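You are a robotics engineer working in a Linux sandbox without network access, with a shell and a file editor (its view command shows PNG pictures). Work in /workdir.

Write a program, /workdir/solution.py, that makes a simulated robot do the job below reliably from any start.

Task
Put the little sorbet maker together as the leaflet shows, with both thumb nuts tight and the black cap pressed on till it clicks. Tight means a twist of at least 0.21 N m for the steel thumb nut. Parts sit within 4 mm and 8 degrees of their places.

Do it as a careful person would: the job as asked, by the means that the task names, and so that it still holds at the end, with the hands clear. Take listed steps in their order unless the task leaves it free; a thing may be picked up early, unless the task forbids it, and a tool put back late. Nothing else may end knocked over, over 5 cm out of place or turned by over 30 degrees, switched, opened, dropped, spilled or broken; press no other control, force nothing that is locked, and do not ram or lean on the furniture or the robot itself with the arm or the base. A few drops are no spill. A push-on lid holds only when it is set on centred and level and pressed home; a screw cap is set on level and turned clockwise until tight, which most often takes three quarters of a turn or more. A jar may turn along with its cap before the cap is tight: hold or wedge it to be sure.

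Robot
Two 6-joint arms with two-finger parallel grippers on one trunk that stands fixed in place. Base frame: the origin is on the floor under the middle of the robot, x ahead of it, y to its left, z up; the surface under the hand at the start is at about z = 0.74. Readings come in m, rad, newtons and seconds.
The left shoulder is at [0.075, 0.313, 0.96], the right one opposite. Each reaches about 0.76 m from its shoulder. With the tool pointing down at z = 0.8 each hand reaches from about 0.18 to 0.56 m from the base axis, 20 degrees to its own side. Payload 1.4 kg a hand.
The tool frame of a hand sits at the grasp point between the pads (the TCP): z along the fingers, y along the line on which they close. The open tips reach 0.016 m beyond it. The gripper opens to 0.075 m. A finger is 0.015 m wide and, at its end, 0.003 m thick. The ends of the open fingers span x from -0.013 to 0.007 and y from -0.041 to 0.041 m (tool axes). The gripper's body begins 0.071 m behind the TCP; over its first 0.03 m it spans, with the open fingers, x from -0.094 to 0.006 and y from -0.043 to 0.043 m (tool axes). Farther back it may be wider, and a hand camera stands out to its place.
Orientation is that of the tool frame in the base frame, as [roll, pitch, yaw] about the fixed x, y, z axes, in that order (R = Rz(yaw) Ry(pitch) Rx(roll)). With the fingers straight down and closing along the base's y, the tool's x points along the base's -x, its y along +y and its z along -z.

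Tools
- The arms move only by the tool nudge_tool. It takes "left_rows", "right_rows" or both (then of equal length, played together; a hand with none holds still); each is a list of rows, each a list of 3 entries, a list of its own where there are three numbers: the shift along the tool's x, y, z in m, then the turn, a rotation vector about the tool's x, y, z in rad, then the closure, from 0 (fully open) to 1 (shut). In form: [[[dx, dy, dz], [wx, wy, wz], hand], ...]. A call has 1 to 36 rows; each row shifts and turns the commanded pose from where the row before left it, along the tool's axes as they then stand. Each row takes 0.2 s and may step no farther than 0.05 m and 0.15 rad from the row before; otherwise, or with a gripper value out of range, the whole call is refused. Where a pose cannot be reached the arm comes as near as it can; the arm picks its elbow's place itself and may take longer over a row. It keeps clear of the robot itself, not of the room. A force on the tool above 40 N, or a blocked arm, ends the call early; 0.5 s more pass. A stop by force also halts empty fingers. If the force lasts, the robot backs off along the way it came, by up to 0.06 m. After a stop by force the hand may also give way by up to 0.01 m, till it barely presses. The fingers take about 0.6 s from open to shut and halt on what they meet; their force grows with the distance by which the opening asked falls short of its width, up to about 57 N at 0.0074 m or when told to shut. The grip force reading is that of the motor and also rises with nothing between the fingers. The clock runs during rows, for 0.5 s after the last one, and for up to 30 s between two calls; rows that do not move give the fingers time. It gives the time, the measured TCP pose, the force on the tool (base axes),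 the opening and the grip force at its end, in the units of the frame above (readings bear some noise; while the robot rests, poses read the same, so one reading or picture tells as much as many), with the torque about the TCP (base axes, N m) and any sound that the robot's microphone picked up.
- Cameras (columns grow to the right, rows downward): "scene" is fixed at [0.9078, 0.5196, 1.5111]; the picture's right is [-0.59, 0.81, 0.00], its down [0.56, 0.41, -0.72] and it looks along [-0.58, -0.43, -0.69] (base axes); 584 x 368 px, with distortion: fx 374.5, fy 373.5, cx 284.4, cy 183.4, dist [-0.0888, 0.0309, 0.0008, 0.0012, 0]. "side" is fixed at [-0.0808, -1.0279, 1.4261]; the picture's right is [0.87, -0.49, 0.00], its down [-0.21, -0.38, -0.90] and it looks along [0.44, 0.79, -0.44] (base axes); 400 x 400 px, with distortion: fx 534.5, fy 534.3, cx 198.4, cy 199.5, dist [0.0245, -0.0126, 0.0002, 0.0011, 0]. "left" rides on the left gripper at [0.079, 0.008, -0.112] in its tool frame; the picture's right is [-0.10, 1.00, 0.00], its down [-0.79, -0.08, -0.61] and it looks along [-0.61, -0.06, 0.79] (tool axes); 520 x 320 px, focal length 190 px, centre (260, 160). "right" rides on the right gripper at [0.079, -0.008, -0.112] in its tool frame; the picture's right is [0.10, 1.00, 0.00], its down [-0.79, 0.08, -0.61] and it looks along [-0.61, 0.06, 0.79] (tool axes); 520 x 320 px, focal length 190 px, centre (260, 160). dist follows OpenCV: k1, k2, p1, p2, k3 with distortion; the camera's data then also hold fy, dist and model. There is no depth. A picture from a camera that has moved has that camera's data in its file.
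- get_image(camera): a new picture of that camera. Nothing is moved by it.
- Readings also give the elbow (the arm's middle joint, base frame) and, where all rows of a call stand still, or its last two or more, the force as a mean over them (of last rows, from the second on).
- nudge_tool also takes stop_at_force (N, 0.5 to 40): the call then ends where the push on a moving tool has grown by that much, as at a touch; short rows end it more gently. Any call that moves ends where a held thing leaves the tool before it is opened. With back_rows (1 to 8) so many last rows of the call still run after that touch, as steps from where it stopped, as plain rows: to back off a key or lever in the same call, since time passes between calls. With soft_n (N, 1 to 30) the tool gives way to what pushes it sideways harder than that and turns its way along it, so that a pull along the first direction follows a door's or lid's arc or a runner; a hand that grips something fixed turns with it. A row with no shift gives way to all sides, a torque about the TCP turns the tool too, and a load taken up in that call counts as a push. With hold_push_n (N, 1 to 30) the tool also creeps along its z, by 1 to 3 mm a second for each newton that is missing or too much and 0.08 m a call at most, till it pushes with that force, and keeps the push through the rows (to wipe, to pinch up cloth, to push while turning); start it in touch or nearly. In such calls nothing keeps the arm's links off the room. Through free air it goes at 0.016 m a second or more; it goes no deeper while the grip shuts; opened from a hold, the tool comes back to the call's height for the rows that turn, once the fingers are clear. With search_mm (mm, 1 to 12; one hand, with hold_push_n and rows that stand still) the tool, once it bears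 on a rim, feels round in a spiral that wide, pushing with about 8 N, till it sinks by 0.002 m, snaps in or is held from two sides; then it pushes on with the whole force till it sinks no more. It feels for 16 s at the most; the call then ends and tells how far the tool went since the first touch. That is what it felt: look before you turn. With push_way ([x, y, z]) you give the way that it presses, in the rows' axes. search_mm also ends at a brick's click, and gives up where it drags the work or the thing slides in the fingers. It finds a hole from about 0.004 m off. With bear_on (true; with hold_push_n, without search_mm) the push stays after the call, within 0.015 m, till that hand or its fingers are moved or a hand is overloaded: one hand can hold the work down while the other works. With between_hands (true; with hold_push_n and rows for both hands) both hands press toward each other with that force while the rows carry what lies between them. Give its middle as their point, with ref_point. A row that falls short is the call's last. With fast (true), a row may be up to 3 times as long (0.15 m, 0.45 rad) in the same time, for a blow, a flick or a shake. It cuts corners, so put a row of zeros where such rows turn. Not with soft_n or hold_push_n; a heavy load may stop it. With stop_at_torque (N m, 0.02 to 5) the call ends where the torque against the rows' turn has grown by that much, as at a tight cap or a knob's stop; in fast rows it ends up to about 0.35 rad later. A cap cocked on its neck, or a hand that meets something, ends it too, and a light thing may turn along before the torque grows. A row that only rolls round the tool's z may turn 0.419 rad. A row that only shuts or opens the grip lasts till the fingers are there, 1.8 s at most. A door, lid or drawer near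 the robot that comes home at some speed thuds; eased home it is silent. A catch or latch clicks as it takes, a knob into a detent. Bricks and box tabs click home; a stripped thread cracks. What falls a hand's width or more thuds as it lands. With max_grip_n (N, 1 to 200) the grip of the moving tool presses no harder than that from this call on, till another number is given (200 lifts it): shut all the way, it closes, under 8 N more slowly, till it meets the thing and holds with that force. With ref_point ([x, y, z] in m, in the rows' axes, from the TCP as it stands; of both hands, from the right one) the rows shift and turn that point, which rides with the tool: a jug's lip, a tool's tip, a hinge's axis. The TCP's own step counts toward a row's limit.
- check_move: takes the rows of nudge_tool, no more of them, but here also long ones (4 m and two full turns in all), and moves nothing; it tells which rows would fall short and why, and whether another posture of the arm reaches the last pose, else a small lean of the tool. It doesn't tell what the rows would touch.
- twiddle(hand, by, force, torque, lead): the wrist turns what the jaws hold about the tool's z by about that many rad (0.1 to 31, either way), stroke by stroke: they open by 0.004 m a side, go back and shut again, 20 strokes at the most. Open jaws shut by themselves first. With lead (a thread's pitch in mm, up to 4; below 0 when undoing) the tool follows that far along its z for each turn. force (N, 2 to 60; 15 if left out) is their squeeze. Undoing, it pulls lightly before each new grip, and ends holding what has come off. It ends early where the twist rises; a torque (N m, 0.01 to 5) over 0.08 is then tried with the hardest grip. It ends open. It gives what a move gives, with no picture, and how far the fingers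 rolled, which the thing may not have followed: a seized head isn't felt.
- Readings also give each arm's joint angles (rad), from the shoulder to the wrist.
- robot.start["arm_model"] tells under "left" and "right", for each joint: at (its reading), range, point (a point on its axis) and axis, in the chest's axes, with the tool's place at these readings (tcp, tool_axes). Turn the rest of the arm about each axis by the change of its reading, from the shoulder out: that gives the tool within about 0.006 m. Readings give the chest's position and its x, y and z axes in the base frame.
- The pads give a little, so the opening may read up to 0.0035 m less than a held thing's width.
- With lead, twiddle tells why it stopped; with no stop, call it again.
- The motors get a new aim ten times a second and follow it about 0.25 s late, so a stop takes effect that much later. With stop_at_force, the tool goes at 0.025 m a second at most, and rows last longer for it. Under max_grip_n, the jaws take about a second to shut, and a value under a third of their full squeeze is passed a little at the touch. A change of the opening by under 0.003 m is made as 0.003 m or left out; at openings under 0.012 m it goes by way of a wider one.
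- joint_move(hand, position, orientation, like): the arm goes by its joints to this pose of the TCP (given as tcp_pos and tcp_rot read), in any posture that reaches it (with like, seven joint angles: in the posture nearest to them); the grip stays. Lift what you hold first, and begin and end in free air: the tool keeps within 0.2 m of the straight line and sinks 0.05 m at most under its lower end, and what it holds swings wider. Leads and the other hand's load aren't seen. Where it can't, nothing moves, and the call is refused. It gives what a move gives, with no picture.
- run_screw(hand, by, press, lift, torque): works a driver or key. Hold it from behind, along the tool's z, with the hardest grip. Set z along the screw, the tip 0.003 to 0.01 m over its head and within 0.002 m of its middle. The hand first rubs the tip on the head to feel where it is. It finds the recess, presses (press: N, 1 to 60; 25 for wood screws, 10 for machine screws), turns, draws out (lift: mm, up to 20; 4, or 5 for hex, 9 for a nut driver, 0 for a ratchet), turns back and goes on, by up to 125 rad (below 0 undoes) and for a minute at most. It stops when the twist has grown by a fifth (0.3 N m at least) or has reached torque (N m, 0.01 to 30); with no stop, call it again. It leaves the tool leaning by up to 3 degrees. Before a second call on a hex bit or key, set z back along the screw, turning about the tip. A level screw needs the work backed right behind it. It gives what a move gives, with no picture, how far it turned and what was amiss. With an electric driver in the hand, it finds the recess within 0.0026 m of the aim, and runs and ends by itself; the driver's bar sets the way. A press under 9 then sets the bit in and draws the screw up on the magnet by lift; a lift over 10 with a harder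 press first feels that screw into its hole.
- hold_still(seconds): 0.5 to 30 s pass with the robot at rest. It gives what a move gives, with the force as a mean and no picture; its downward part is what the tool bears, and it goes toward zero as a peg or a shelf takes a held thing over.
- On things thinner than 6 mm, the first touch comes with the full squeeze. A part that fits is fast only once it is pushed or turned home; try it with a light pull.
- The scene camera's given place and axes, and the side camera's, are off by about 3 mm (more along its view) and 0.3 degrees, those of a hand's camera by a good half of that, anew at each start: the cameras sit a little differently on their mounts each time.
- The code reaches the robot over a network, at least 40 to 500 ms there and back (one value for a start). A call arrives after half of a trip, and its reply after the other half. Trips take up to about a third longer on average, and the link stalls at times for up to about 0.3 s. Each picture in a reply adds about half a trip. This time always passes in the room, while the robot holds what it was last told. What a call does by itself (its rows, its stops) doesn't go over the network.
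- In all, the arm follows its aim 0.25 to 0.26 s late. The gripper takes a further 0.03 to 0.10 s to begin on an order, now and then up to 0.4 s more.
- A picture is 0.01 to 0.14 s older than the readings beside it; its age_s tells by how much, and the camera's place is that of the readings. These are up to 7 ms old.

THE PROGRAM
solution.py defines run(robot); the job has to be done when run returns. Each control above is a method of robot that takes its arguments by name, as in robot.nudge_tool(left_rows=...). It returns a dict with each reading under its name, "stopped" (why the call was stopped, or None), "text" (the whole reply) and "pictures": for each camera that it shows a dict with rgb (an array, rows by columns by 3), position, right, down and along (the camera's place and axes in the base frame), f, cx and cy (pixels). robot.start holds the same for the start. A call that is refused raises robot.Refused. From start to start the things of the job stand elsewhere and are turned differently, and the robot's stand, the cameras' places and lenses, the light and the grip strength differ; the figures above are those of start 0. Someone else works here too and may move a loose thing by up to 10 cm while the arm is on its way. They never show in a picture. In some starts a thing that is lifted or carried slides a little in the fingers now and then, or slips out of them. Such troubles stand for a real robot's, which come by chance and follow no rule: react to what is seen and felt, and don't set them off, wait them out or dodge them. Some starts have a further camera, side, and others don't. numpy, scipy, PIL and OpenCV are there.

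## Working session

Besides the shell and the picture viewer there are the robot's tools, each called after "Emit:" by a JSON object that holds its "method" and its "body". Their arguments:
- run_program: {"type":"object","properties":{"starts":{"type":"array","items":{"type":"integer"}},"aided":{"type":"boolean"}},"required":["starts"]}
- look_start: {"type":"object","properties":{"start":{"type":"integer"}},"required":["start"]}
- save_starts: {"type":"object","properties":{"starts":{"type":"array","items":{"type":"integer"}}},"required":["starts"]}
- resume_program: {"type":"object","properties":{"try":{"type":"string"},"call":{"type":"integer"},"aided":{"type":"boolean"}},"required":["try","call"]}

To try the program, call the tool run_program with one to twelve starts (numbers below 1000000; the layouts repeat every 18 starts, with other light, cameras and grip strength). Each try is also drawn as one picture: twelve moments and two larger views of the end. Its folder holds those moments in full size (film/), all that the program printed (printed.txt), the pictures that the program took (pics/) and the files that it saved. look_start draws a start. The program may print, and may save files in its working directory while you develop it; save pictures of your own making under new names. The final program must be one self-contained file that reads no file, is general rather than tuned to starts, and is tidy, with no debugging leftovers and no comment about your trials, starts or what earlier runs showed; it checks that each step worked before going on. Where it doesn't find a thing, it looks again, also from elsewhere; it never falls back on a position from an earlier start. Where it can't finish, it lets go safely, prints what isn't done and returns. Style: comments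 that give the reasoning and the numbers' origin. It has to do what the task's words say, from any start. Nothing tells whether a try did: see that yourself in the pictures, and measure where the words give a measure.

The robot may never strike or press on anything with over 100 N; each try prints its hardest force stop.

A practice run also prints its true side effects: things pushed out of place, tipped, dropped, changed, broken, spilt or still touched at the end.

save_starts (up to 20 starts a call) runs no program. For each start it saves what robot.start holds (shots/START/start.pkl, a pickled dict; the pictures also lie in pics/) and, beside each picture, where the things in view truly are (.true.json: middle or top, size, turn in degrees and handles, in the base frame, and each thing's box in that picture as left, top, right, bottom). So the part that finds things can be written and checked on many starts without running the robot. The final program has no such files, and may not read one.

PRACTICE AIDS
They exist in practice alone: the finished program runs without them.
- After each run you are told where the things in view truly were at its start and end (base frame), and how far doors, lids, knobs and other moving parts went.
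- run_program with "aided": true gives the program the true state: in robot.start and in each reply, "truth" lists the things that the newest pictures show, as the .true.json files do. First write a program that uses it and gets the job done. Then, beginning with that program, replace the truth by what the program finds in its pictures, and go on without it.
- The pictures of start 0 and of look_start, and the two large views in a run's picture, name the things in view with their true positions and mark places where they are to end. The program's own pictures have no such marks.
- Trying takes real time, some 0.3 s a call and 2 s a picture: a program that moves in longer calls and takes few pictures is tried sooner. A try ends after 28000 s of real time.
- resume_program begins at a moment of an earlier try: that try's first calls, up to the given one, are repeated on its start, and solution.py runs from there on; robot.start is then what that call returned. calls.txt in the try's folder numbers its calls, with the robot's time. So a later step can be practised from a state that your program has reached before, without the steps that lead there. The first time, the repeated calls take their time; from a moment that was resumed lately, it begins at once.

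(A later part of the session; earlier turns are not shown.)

```bash
cd /workdir; ls -la . src tmp runs; wc -l src/*.py
```

```text
.:
total 136
drwxr-xr-x  9 agent agent  4096 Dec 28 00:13 .
drwxr-xr-x 22 root  root   4096 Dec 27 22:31 ..
drwxr-xr-x  2 agent agent  4096 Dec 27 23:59 __pycache__
-rw-r--r--  1 agent agent  5882 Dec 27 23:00 ba0.py
-rw-r--r--  1 agent agent  1616 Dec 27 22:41 base.py
-rwxr-xr-x  1 agent agent   128 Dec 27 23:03 build.sh
-rw-r--r--  1 agent agent   194 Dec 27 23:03 dev.py
-rw-r--r--  1 agent agent  6082 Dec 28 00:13 devlib.py
-rw-r--r--  1 agent agent  3065 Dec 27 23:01 fit0.py
-rw-r--r--  1 agent agent  1549 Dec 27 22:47 kin.py
-rw-r--r--  1 agent agent   782 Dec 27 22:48 mont.py
drwxr-xr-x  2 agent agent  4096 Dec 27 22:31 pics
drwxr-xr-x 16 agent agent  4096 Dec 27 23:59 runs
drwxr-xr-x 20 agent agent  4096 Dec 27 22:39 shots
-rw-r--r--  1 agent agent 36640 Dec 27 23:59 solution.py
drwxr-xr-x  2 agent agent  4096 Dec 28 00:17 src
drwxr-xr-x  3 agent agent  4096 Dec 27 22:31 start0
-rw-r--r--  1 agent agent   347 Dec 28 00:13 sub.py
-rw-r--r--  1 agent agent  1313 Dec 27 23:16 t1.py
-rw-r--r--  1 agent agent  3190 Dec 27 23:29 t2.py
-rw-r--r--  1 agent agent  1377 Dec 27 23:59 t3.py
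drwxr-xr-x  2 agent agent  4096 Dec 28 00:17 tmp
-rw-r--r--  1 agent agent   292 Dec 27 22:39 up.py

runs:
total 64
drwxr-xr-x 16 agent agent 4096 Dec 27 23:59 .
drwxr-xr-x  9 agent agent 4096 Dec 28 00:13 ..
drwxr-xr-x  4 agent agent 4096 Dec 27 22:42 002_start0
drwxr-xr-x  4 agent agent 4096 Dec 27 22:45 003_start0
drwxr-xr-x  4 agent agent 4096 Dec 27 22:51 004_start0
drwxr-xr-x  4 agent agent 4096 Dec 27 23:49 005_start0
drwxr-xr-x  4 agent agent 4096 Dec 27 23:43 005_start1
drwxr-xr-x  4 agent agent 4096 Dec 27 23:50 005_start16
drwxr-xr-x  4 agent agent 4096 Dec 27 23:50 005_start9
drwxr-xr-x  4 agent agent 4096 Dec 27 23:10 006_start1
drwxr-xr-x  4 agent agent 4096 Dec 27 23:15 007_start1
drwxr-xr-x  4 agent agent 4096 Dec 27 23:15 007_start2
drwxr-xr-x  4 agent agent 4096 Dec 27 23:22 008_start1
drwxr-xr-x  4 agent agent 4096 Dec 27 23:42 009_start12
drwxr-xr-x  4 agent agent 4096 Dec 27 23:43 009_start17
drwxr-xr-x  4 agent agent 4096 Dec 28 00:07 010_start1

src:
total 72
drwxr-xr-x 2 agent agent  4096 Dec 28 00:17 .
drwxr-xr-x 9 agent agent  4096 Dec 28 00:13 ..
-rw-r--r-- 1 agent agent  3004 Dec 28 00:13 a_math.py
-rw-r--r-- 1 agent agent  3445 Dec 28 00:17 b_kin.py
-rw-r--r-- 1 agent agent  5466 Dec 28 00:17 c_arm.py
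-rw-r--r-- 1 agent agent 11010 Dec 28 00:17 d_view.py
-rw-r--r-- 1 agent agent  8089 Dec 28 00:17 e_shape.py
-rw-r--r-- 1 agent agent  3544 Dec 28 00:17 f_parts.py
-rw-r--r-- 1 agent agent 12329 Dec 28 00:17 g_fit.py
-rw-r--r-- 1 agent agent  6105 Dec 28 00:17 h_plan.py

tmp:
total 25068
drwxr-xr-x 2 agent agent    4096 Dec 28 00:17 .
drwxr-xr-x 9 agent agent    4096 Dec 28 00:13 ..
-rw-r--r-- 1 agent agent 2008170 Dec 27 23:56 a.png
-rw-r--r-- 1 agent agent 1567932 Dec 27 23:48 a12.png
-rw-r--r-- 1 agent agent  645743 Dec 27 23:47 a17.png
-rw-r--r-- 1 agent agent  813133 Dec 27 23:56 b.png
-rw-r--r-- 1 agent agent  891261 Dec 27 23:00 ba0.pkl
-rw-r--r-- 1 agent agent  899397 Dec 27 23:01 ba1.pkl
-rw-r--r-- 1 agent agent  884229 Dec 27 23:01 ba16.pkl
-rw-r--r-- 1 agent agent  905157 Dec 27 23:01 ba9.pkl
-rw-r--r-- 1 agent agent 1401950 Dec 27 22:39 c.png
-rw-r--r-- 1 agent agent     900 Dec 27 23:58 k1.py
-rw-r--r-- 1 agent agent 4425094 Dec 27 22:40 m0.png
-rw-r--r-- 1 agent agent 4520018 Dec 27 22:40 m1.png
-rw-r--r-- 1 agent agent     618 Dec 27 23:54 m1.py
-rw-r--r-- 1 agent agent 4491234 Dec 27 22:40 m2.png
-rw-r--r-- 1 agent agent    2577 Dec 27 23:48 m2.py
-rw-r--r-- 1 agent agent    1159 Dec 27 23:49 m3.py
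-rw-r--r-- 1 agent agent    2085 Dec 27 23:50 m4.py
-rw-r--r-- 1 agent agent     834 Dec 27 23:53 m5.py
-rw-r--r-- 1 agent agent    2883 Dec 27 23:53 m6.py
-rw-r--r-- 1 agent agent    1395 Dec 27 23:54 m7.py
-rw-r--r-- 1 agent agent     667 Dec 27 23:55 m8.py
-rw-r--r-- 1 agent agent    1066 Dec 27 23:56 m9.py
-rw-r--r-- 1 agent agent 1073111 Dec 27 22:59 med_left.png
-rw-r--r-- 1 agent agent 1055962 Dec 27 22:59 med_right.png
-rw-r--r-- 1 agent agent     668 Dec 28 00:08 p1.py
-rw-r--r-- 1 agent agent    2668 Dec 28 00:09 p2.py
-rw-r--r-- 1 agent agent    1551 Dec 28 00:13 s1.py
-rw-r--r-- 1 agent agent    2684 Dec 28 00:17 sv.py
  103 src/a_math.py
   72 src/b_kin.py
  118 src/c_arm.py
  204 src/d_view.py
  171 src/e_shape.py
   66 src/f_parts.py
  205 src/g_fit.py
  112 src/h_plan.py
 1051 total
```

```bash
cd /workdir; cat src/a_math.py src/b_kin.py src/c_arm.py
```

```text
import itertools

import cv2
import numpy as np
from scipy import sparse
from scipy.ndimage import maximum_filter1d
from scipy.sparse.csgraph import connected_components
from scipy.spatial import ConvexHull
from scipy.spatial.transform import Rotation

# ----------------------------------------------------------------------------
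# Geometry helpers. A pose is a 4x4 matrix; most helpers also take stacks.
# ----------------------------------------------------------------------------
EX, EY, EZ = np.eye(3)
DEG = np.pi / 180
MM = 0.001


def unit(v):
    return v / np.maximum(np.linalg.norm(v, axis=-1, keepdims=True), 1e-12)


def norm(v):
    return np.linalg.norm(v, axis=-1)


def wrap(angle, period=2 * np.pi):
    return (angle + period / 2) % period - period / 2


def shift(*xyz):
    """Pose that shifts by a vector, or by x, y, z."""
    v = np.asarray(xyz[0] if len(xyz) == 1 else xyz, float)
    T = np.broadcast_to(np.eye(4), v.shape[:-1] + (4, 4)).copy()
    T[..., :3, 3] = v
    return T


def spin(axis, angle):
    """Pose that turns about the coordinate axis 0, 1 or 2."""
    angle = np.asarray(angle, float)
    T = np.broadcast_to(np.eye(4), angle.shape + (4, 4)).copy()
    i, j = (axis + 1) % 3, (axis + 2) % 3
    T[..., i, i] = T[..., j, j] = np.cos(angle)
    T[..., j, i] = np.sin(angle)
    T[..., i, j] = -np.sin(angle)
    return T


def make_pose(position, R):
    T = shift(position)
    T[..., :3, :3] = R
    return T


def inv(T):
    R = np.swapaxes(T[..., :3, :3], -1, -2)
    return make_pose(-(R @ T[..., :3, 3:])[..., 0], R)


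def apply(T, points):
    return points @ np.swapaxes(T[..., :3, :3], -1, -2) + (T[..., None, :3, 3] if T.ndim > 2 else T[:3, 3])


def moved(T, step):
    """T shifted by step[:3] and turned about its own origin by step[3:] (base axes)."""
    return make_pose(T[:3, 3] + step[:3], Rotation.from_rotvec(step[3:]).as_matrix() @ T[:3, :3])


def difference(A, B):
    """The step for which moved(B, step) is A."""
    return np.r_[A[:3, 3] - B[:3, 3], Rotation.from_matrix(A[:3, :3] @ B[:3, :3].T).as_rotvec()]


def heading(T):
    """Turn about the vertical of a pose that stands about upright."""
    return np.arctan2(T[1, 0] - T[0, 1], T[0, 0] + T[1, 1])


def tilt(T):
    return np.arccos(np.clip(T[2, 2], -1, 1))


def upright(position, yaw=0.0):
    return shift(position) @ spin(2, yaw)


def line(A, B, step=0.01, turn=0.05):
    """Poses on the straight way from A (left out) to B."""
    d = difference(B, A)
    n = max(1, int(np.ceil(max(norm(d[:3]) / step, norm(d[3:]) / turn))))
    return np.array([moved(A, d * i / n) for i in range(1, n + 1)])


def grid(reach, step):
    """Points round zero, as far as reach (one number for each axis) and step apart."""
    axes = [np.arange(-(r // step), r // step + 1) * step for r in np.asarray(reach) + 1e-9]
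    return np.stack(np.meshgrid(*axes), -1).reshape(-1, len(axes))


class Trouble(Exception):
    """A step did not work; the text says what was seen or felt."""


# ----------------------------------------------------------------------------
# Kinematics. Lengths and ranges are those of robot.start["arm_model"]. Both
# arms use the same joint signs here: swing, shoulder, elbow, wrist pitch, wrist
# yaw and roll, all zero with the upper arm upright and the tool pointing ahead.
# ----------------------------------------------------------------------------
SHOULDER = {"left": np.array([0.06, 0.3, 0.96]), "right": np.array([0.06, -0.3, 0.96])}
LINKS = np.array([[0, 0, 0], [0.02, 0, 0], [0, 0, 0.264], [0.245, 0, 0.06], [0.074, 0, 0], [0, 0, 0]])
JOINT_AXES = [2, 1, 1, 1, 2, 0]
FLANGE_TO_TCP = shift(0.1663, 0, -0.044) @ spin(1, np.pi / 2)
# The elbow's lower end is where the arm is almost straight, not its stop.
Q_MIN = np.array([-2.0, -1.53, -1.15, -1.535, -1.535, -2.059])
Q_MAX = np.array([2.0, 2.05, 1.48, 1.535, 1.535, 2.059])
# Rough masses of the links after the shoulder (kg), only to shape the sag.
LINK_MASS = np.array([1.47, 0.98, 0.47, 0.40, 0.70])


def joint_frames(side, q):
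    """The frames after each joint and, last, the TCP's: shape (..., 7, 4, 4)."""
    T, frames = shift(SHOULDER[side]), []
    for j in range(6):
        T = T @ shift(LINKS[j]) @ spin(JOINT_AXES[j], q[..., j])
        frames.append(T)
    return np.stack(frames + [T @ FLANGE_TO_TCP], -3)


def forward(side, q):
    return joint_frames(side, q)[..., 6, :, :]


def jacobian(frames, point):
    """Shift of a point on the hand and turn of the hand for each joint (6x6)."""
    axes = frames[range(6), :3, JOINT_AXES]
    return np.vstack([np.cross(axes, point - frames[:6, :3, 3]).T, axes.T])


def inverse(side, T):
    """Joint angles with the elbow up; NaN where the pose is too far away."""
    F = T @ inv(FLANGE_TO_TCP)
    wrist = F[..., :3, 3] - SHOULDER[side]
    swing = np.arctan2(wrist[..., 1], wrist[..., 0])
    R = spin(2, -swing) @ F
    pitch = wrap(np.arctan2(-R[..., 2, 0], R[..., 0, 0]) - 1.2) + 1.2
    yaw = np.arcsin(np.clip(R[..., 1, 0], -1, 1))
    roll = np.arctan2(-R[..., 1, 2], R[..., 1, 1])
    x = np.hypot(wrist[..., 0], wrist[..., 1]) - LINKS[1, 0] - LINKS[4, 0] * np.cos(pitch)
    z = wrist[..., 2] + LINKS[4, 0] * np.sin(pitch)
    upper, fore = LINKS[2, 2], norm(LINKS[3])
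    with np.errstate(invalid="ignore"):
        bend = np.arccos((x * x + z * z - upper ** 2 - fore ** 2) / (2 * upper * fore))
    shoulder = np.arctan2(x, z) - np.arctan2(fore * np.sin(bend), upper + fore * np.cos(bend))
    elbow = bend - np.arctan2(LINKS[3, 0], LINKS[3, 2])
    return np.stack([swing, shoulder, elbow, pitch - shoulder - elbow, yaw, roll], -1)


def joint_room(q):
    """Distance to the nearest joint limit (rad); below zero out of reach."""
    return np.nan_to_num(np.minimum(q - Q_MIN, Q_MAX - q), nan=-1).min(-1)


def gravity_torque(frames, load=0.0):
    """Torque of the links' weight, and of a load (kg) at the TCP, on each joint."""
    origins = frames[..., :3, 3]
    hand = apply(frames[..., 6, :, :], np.array([[-0.04, 0, -0.09], [0, 0, 0]]))
    centres = np.concatenate([(origins[..., 1:5, :] + origins[..., 2:6, :]) / 2, hand], -2)
    weights = -9.81 * np.r_[LINK_MASS, load]
    torques = []
    for j, first in enumerate([0, 0, 1, 2, 3, 4]):
        moment = weights[first:] @ (centres[..., first:, :] - origins[..., j, None, :])
        torques.append((frames[..., j, :3, JOINT_AXES[j]] * np.cross(moment, EZ)).sum(-1))
    return np.stack(torques, -1)


# ----------------------------------------------------------------------------
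# One arm: its readings, its calibration and the rows that move it.
# ----------------------------------------------------------------------------
# How far a moving joint trails its command, and half the play of its gear
# (rad); both measured by moving single joints to and fro under the camera.
FRICTION_LAG = np.array([5.0, 10.0, 10.0, 8.0, 7.5, 5.0]) * 1e-3
GEAR_PLAY = np.array([2.8, 0.65, 0.3, 0.2, 0.8, 0.8]) * 1e-3
Q_MIDDLE = np.array([0, 0.5, -0.2, 0.8, 0, 0])
# Unknowns of the calibration with their expected value and spread: joint
# offsets, sag per N m, scale errors of the joints, the place of the arm's foot
# and that of the camera on its mount.
OFFSET, SAG, SCALE, FOOT, MOUNT = (slice(6 * i, 6 * i + 6) for i in range(5))
ERROR_MEAN = np.zeros(30)
ERROR_MEAN[SAG] = [0, 0.0008, 0.0007, 0.0055, 0.017, 0.022]
ERROR_MEAN[FOOT] = [0.003, -0.002, -0.003, 0, -0.024, 0]
ERROR_SPREAD = np.r_[[0.02, 0.02, 0.02, 0.05, 0.03, 0.07], [1e-6, 0.001, 0.0015, 0.004, 0.012, 0.03],
                     [0.001, 0.004, 0.002, 0.002, 0.002, 0.001], [0.008, 0.004, 0.004, 0.003, 0.008, 0.004],
                     [0.0018] * 3 + [0.002] * 3]
FULL_OPENING = 0.075


def camera_pose(picture):
    u, _, vt = np.linalg.svd(np.array([picture[axis] for axis in ("right", "down", "along")]).T)
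    return make_pose(picture["position"], u @ vt)


def camera_mount(side):
    """The hand camera's pose in the tool frame, as the readings have it."""
    sign = 1 if side == "left" else -1
    R = Rotation.from_euler("xyz", [-37.77, 0, 90 + sign * 5.6], degrees=True).as_matrix()
    return make_pose([0.0792, sign * 0.0072, -0.112], R)


class Arm:
    def __init__(self, robot, side):
        self.robot, self.side = robot, side
        self.errors = ERROR_MEAN.copy()
        self.way = np.zeros(6)      # each joint's last direction of travel, -1 to 1
        self.play = np.zeros(6)     # where each gear stands in its play, -1 to 1
        self.bias = np.zeros(6)     # command less reading, apart from friction
        self.closure, self.load = 0.0, 0.0
        self.read(robot.start)
        self.aim = forward(side, self.q)    # the commanded pose, which no reading tells
        self.goal = self.q.copy()           # the joint angles that the command should give

    def read(self, reply):
        side = self.side
        R = Rotation.from_euler("xyz", reply[side + "_tcp_rot"]).as_matrix()
        self.q = inverse(side, make_pose(reply[side + "_tcp_pos"], R))
        self.opening = reply[side + "_opening"]
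        self.force = np.array(reply[side + "_ft_force"])
        self.torque = np.array(reply[side + "_ft_torque"])
        self.reply = reply

    def true_frames(self, q, play, load):
        """Joint frames with the calibration's corrections applied."""
        e = self.errors
        torque = gravity_torque(joint_frames(self.side, q), load)
        frames = joint_frames(self.side, q + e[OFFSET] + e[SAG] * torque + e[SCALE] * (q - Q_MIDDLE)
                              - GEAR_PLAY * play)
        foot = shift(SHOULDER[self.side])
        return moved(foot, e[FOOT]) @ inv(foot) @ frames

    def mount(self):
        return moved(camera_mount(self.side), self.errors[MOUNT])

    @property
    def pose(self):
        """Where the TCP truly is."""
        return self.true_frames(self.q, self.play, self.load)[6]

    @property
    def target(self):
        """Where the TCP was last sent."""
        return self.true_frames(self.goal, self.play, self.load)[6]

    def solve(self, T, play=0.0):
        """The joint readings at which the TCP truly is at T; NaN out of reach."""
        q = inverse(self.side, T)
        for _ in range(3):
            q = inverse(self.side, forward(self.side, q) @ inv(self.true_frames(q, play, self.load)[..., 6, :, :]) @ T)
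        return q

    def rows(self, path, push=0.0):
        """Rows that lead the joints through path, ahead of it by their friction."""
        rows = []
        for q in path:
            change = q - self.goal
            self.way = np.clip(self.way + change / 0.003, -1, 1)
            self.play = np.clip(self.play + change / GEAR_PLAY, -1, 1)
            self.goal = q
            command = np.clip(q + self.bias + FRICTION_LAG * self.way + push, Q_MIN, Q_MAX)
            for aim in line(self.aim, forward(self.side, command), 0.048, 0.145):
                step = difference(inv(self.aim) @ aim, np.eye(4))
                rows.append([step[:3].tolist(), step[3:].tolist(), float(self.closure)])
                self.aim = aim
        return rows

    def follow(self, path, push=0.0, **options):
        """Play a joint path, 0.2 s a point."""
        rows = self.rows(path, push)
        for first in range(0, len(rows), 36):
            self.read(self.robot.nudge_tool(**{self.side + "_rows": rows[first:first + 36]}, **options))
            if self.reply["stopped"]:
                break
        return self.reply

    def learn(self, share=0.6):
        """In free air, take what the joints still miss into the next commands."""
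        self.bias += share * np.clip(self.goal - self.q, -0.08, 0.08)

    def glide(self, q, pace=0.09):
        """Straight joint move that starts and ends gently."""
        n = int(np.ceil(1.5 * np.abs(q - self.goal).max() / pace)) + 1
        s = np.arange(1, n + 1) / n
        self.follow(self.goal + np.outer(s * s * (3 - 2 * s), q - self.goal))
```

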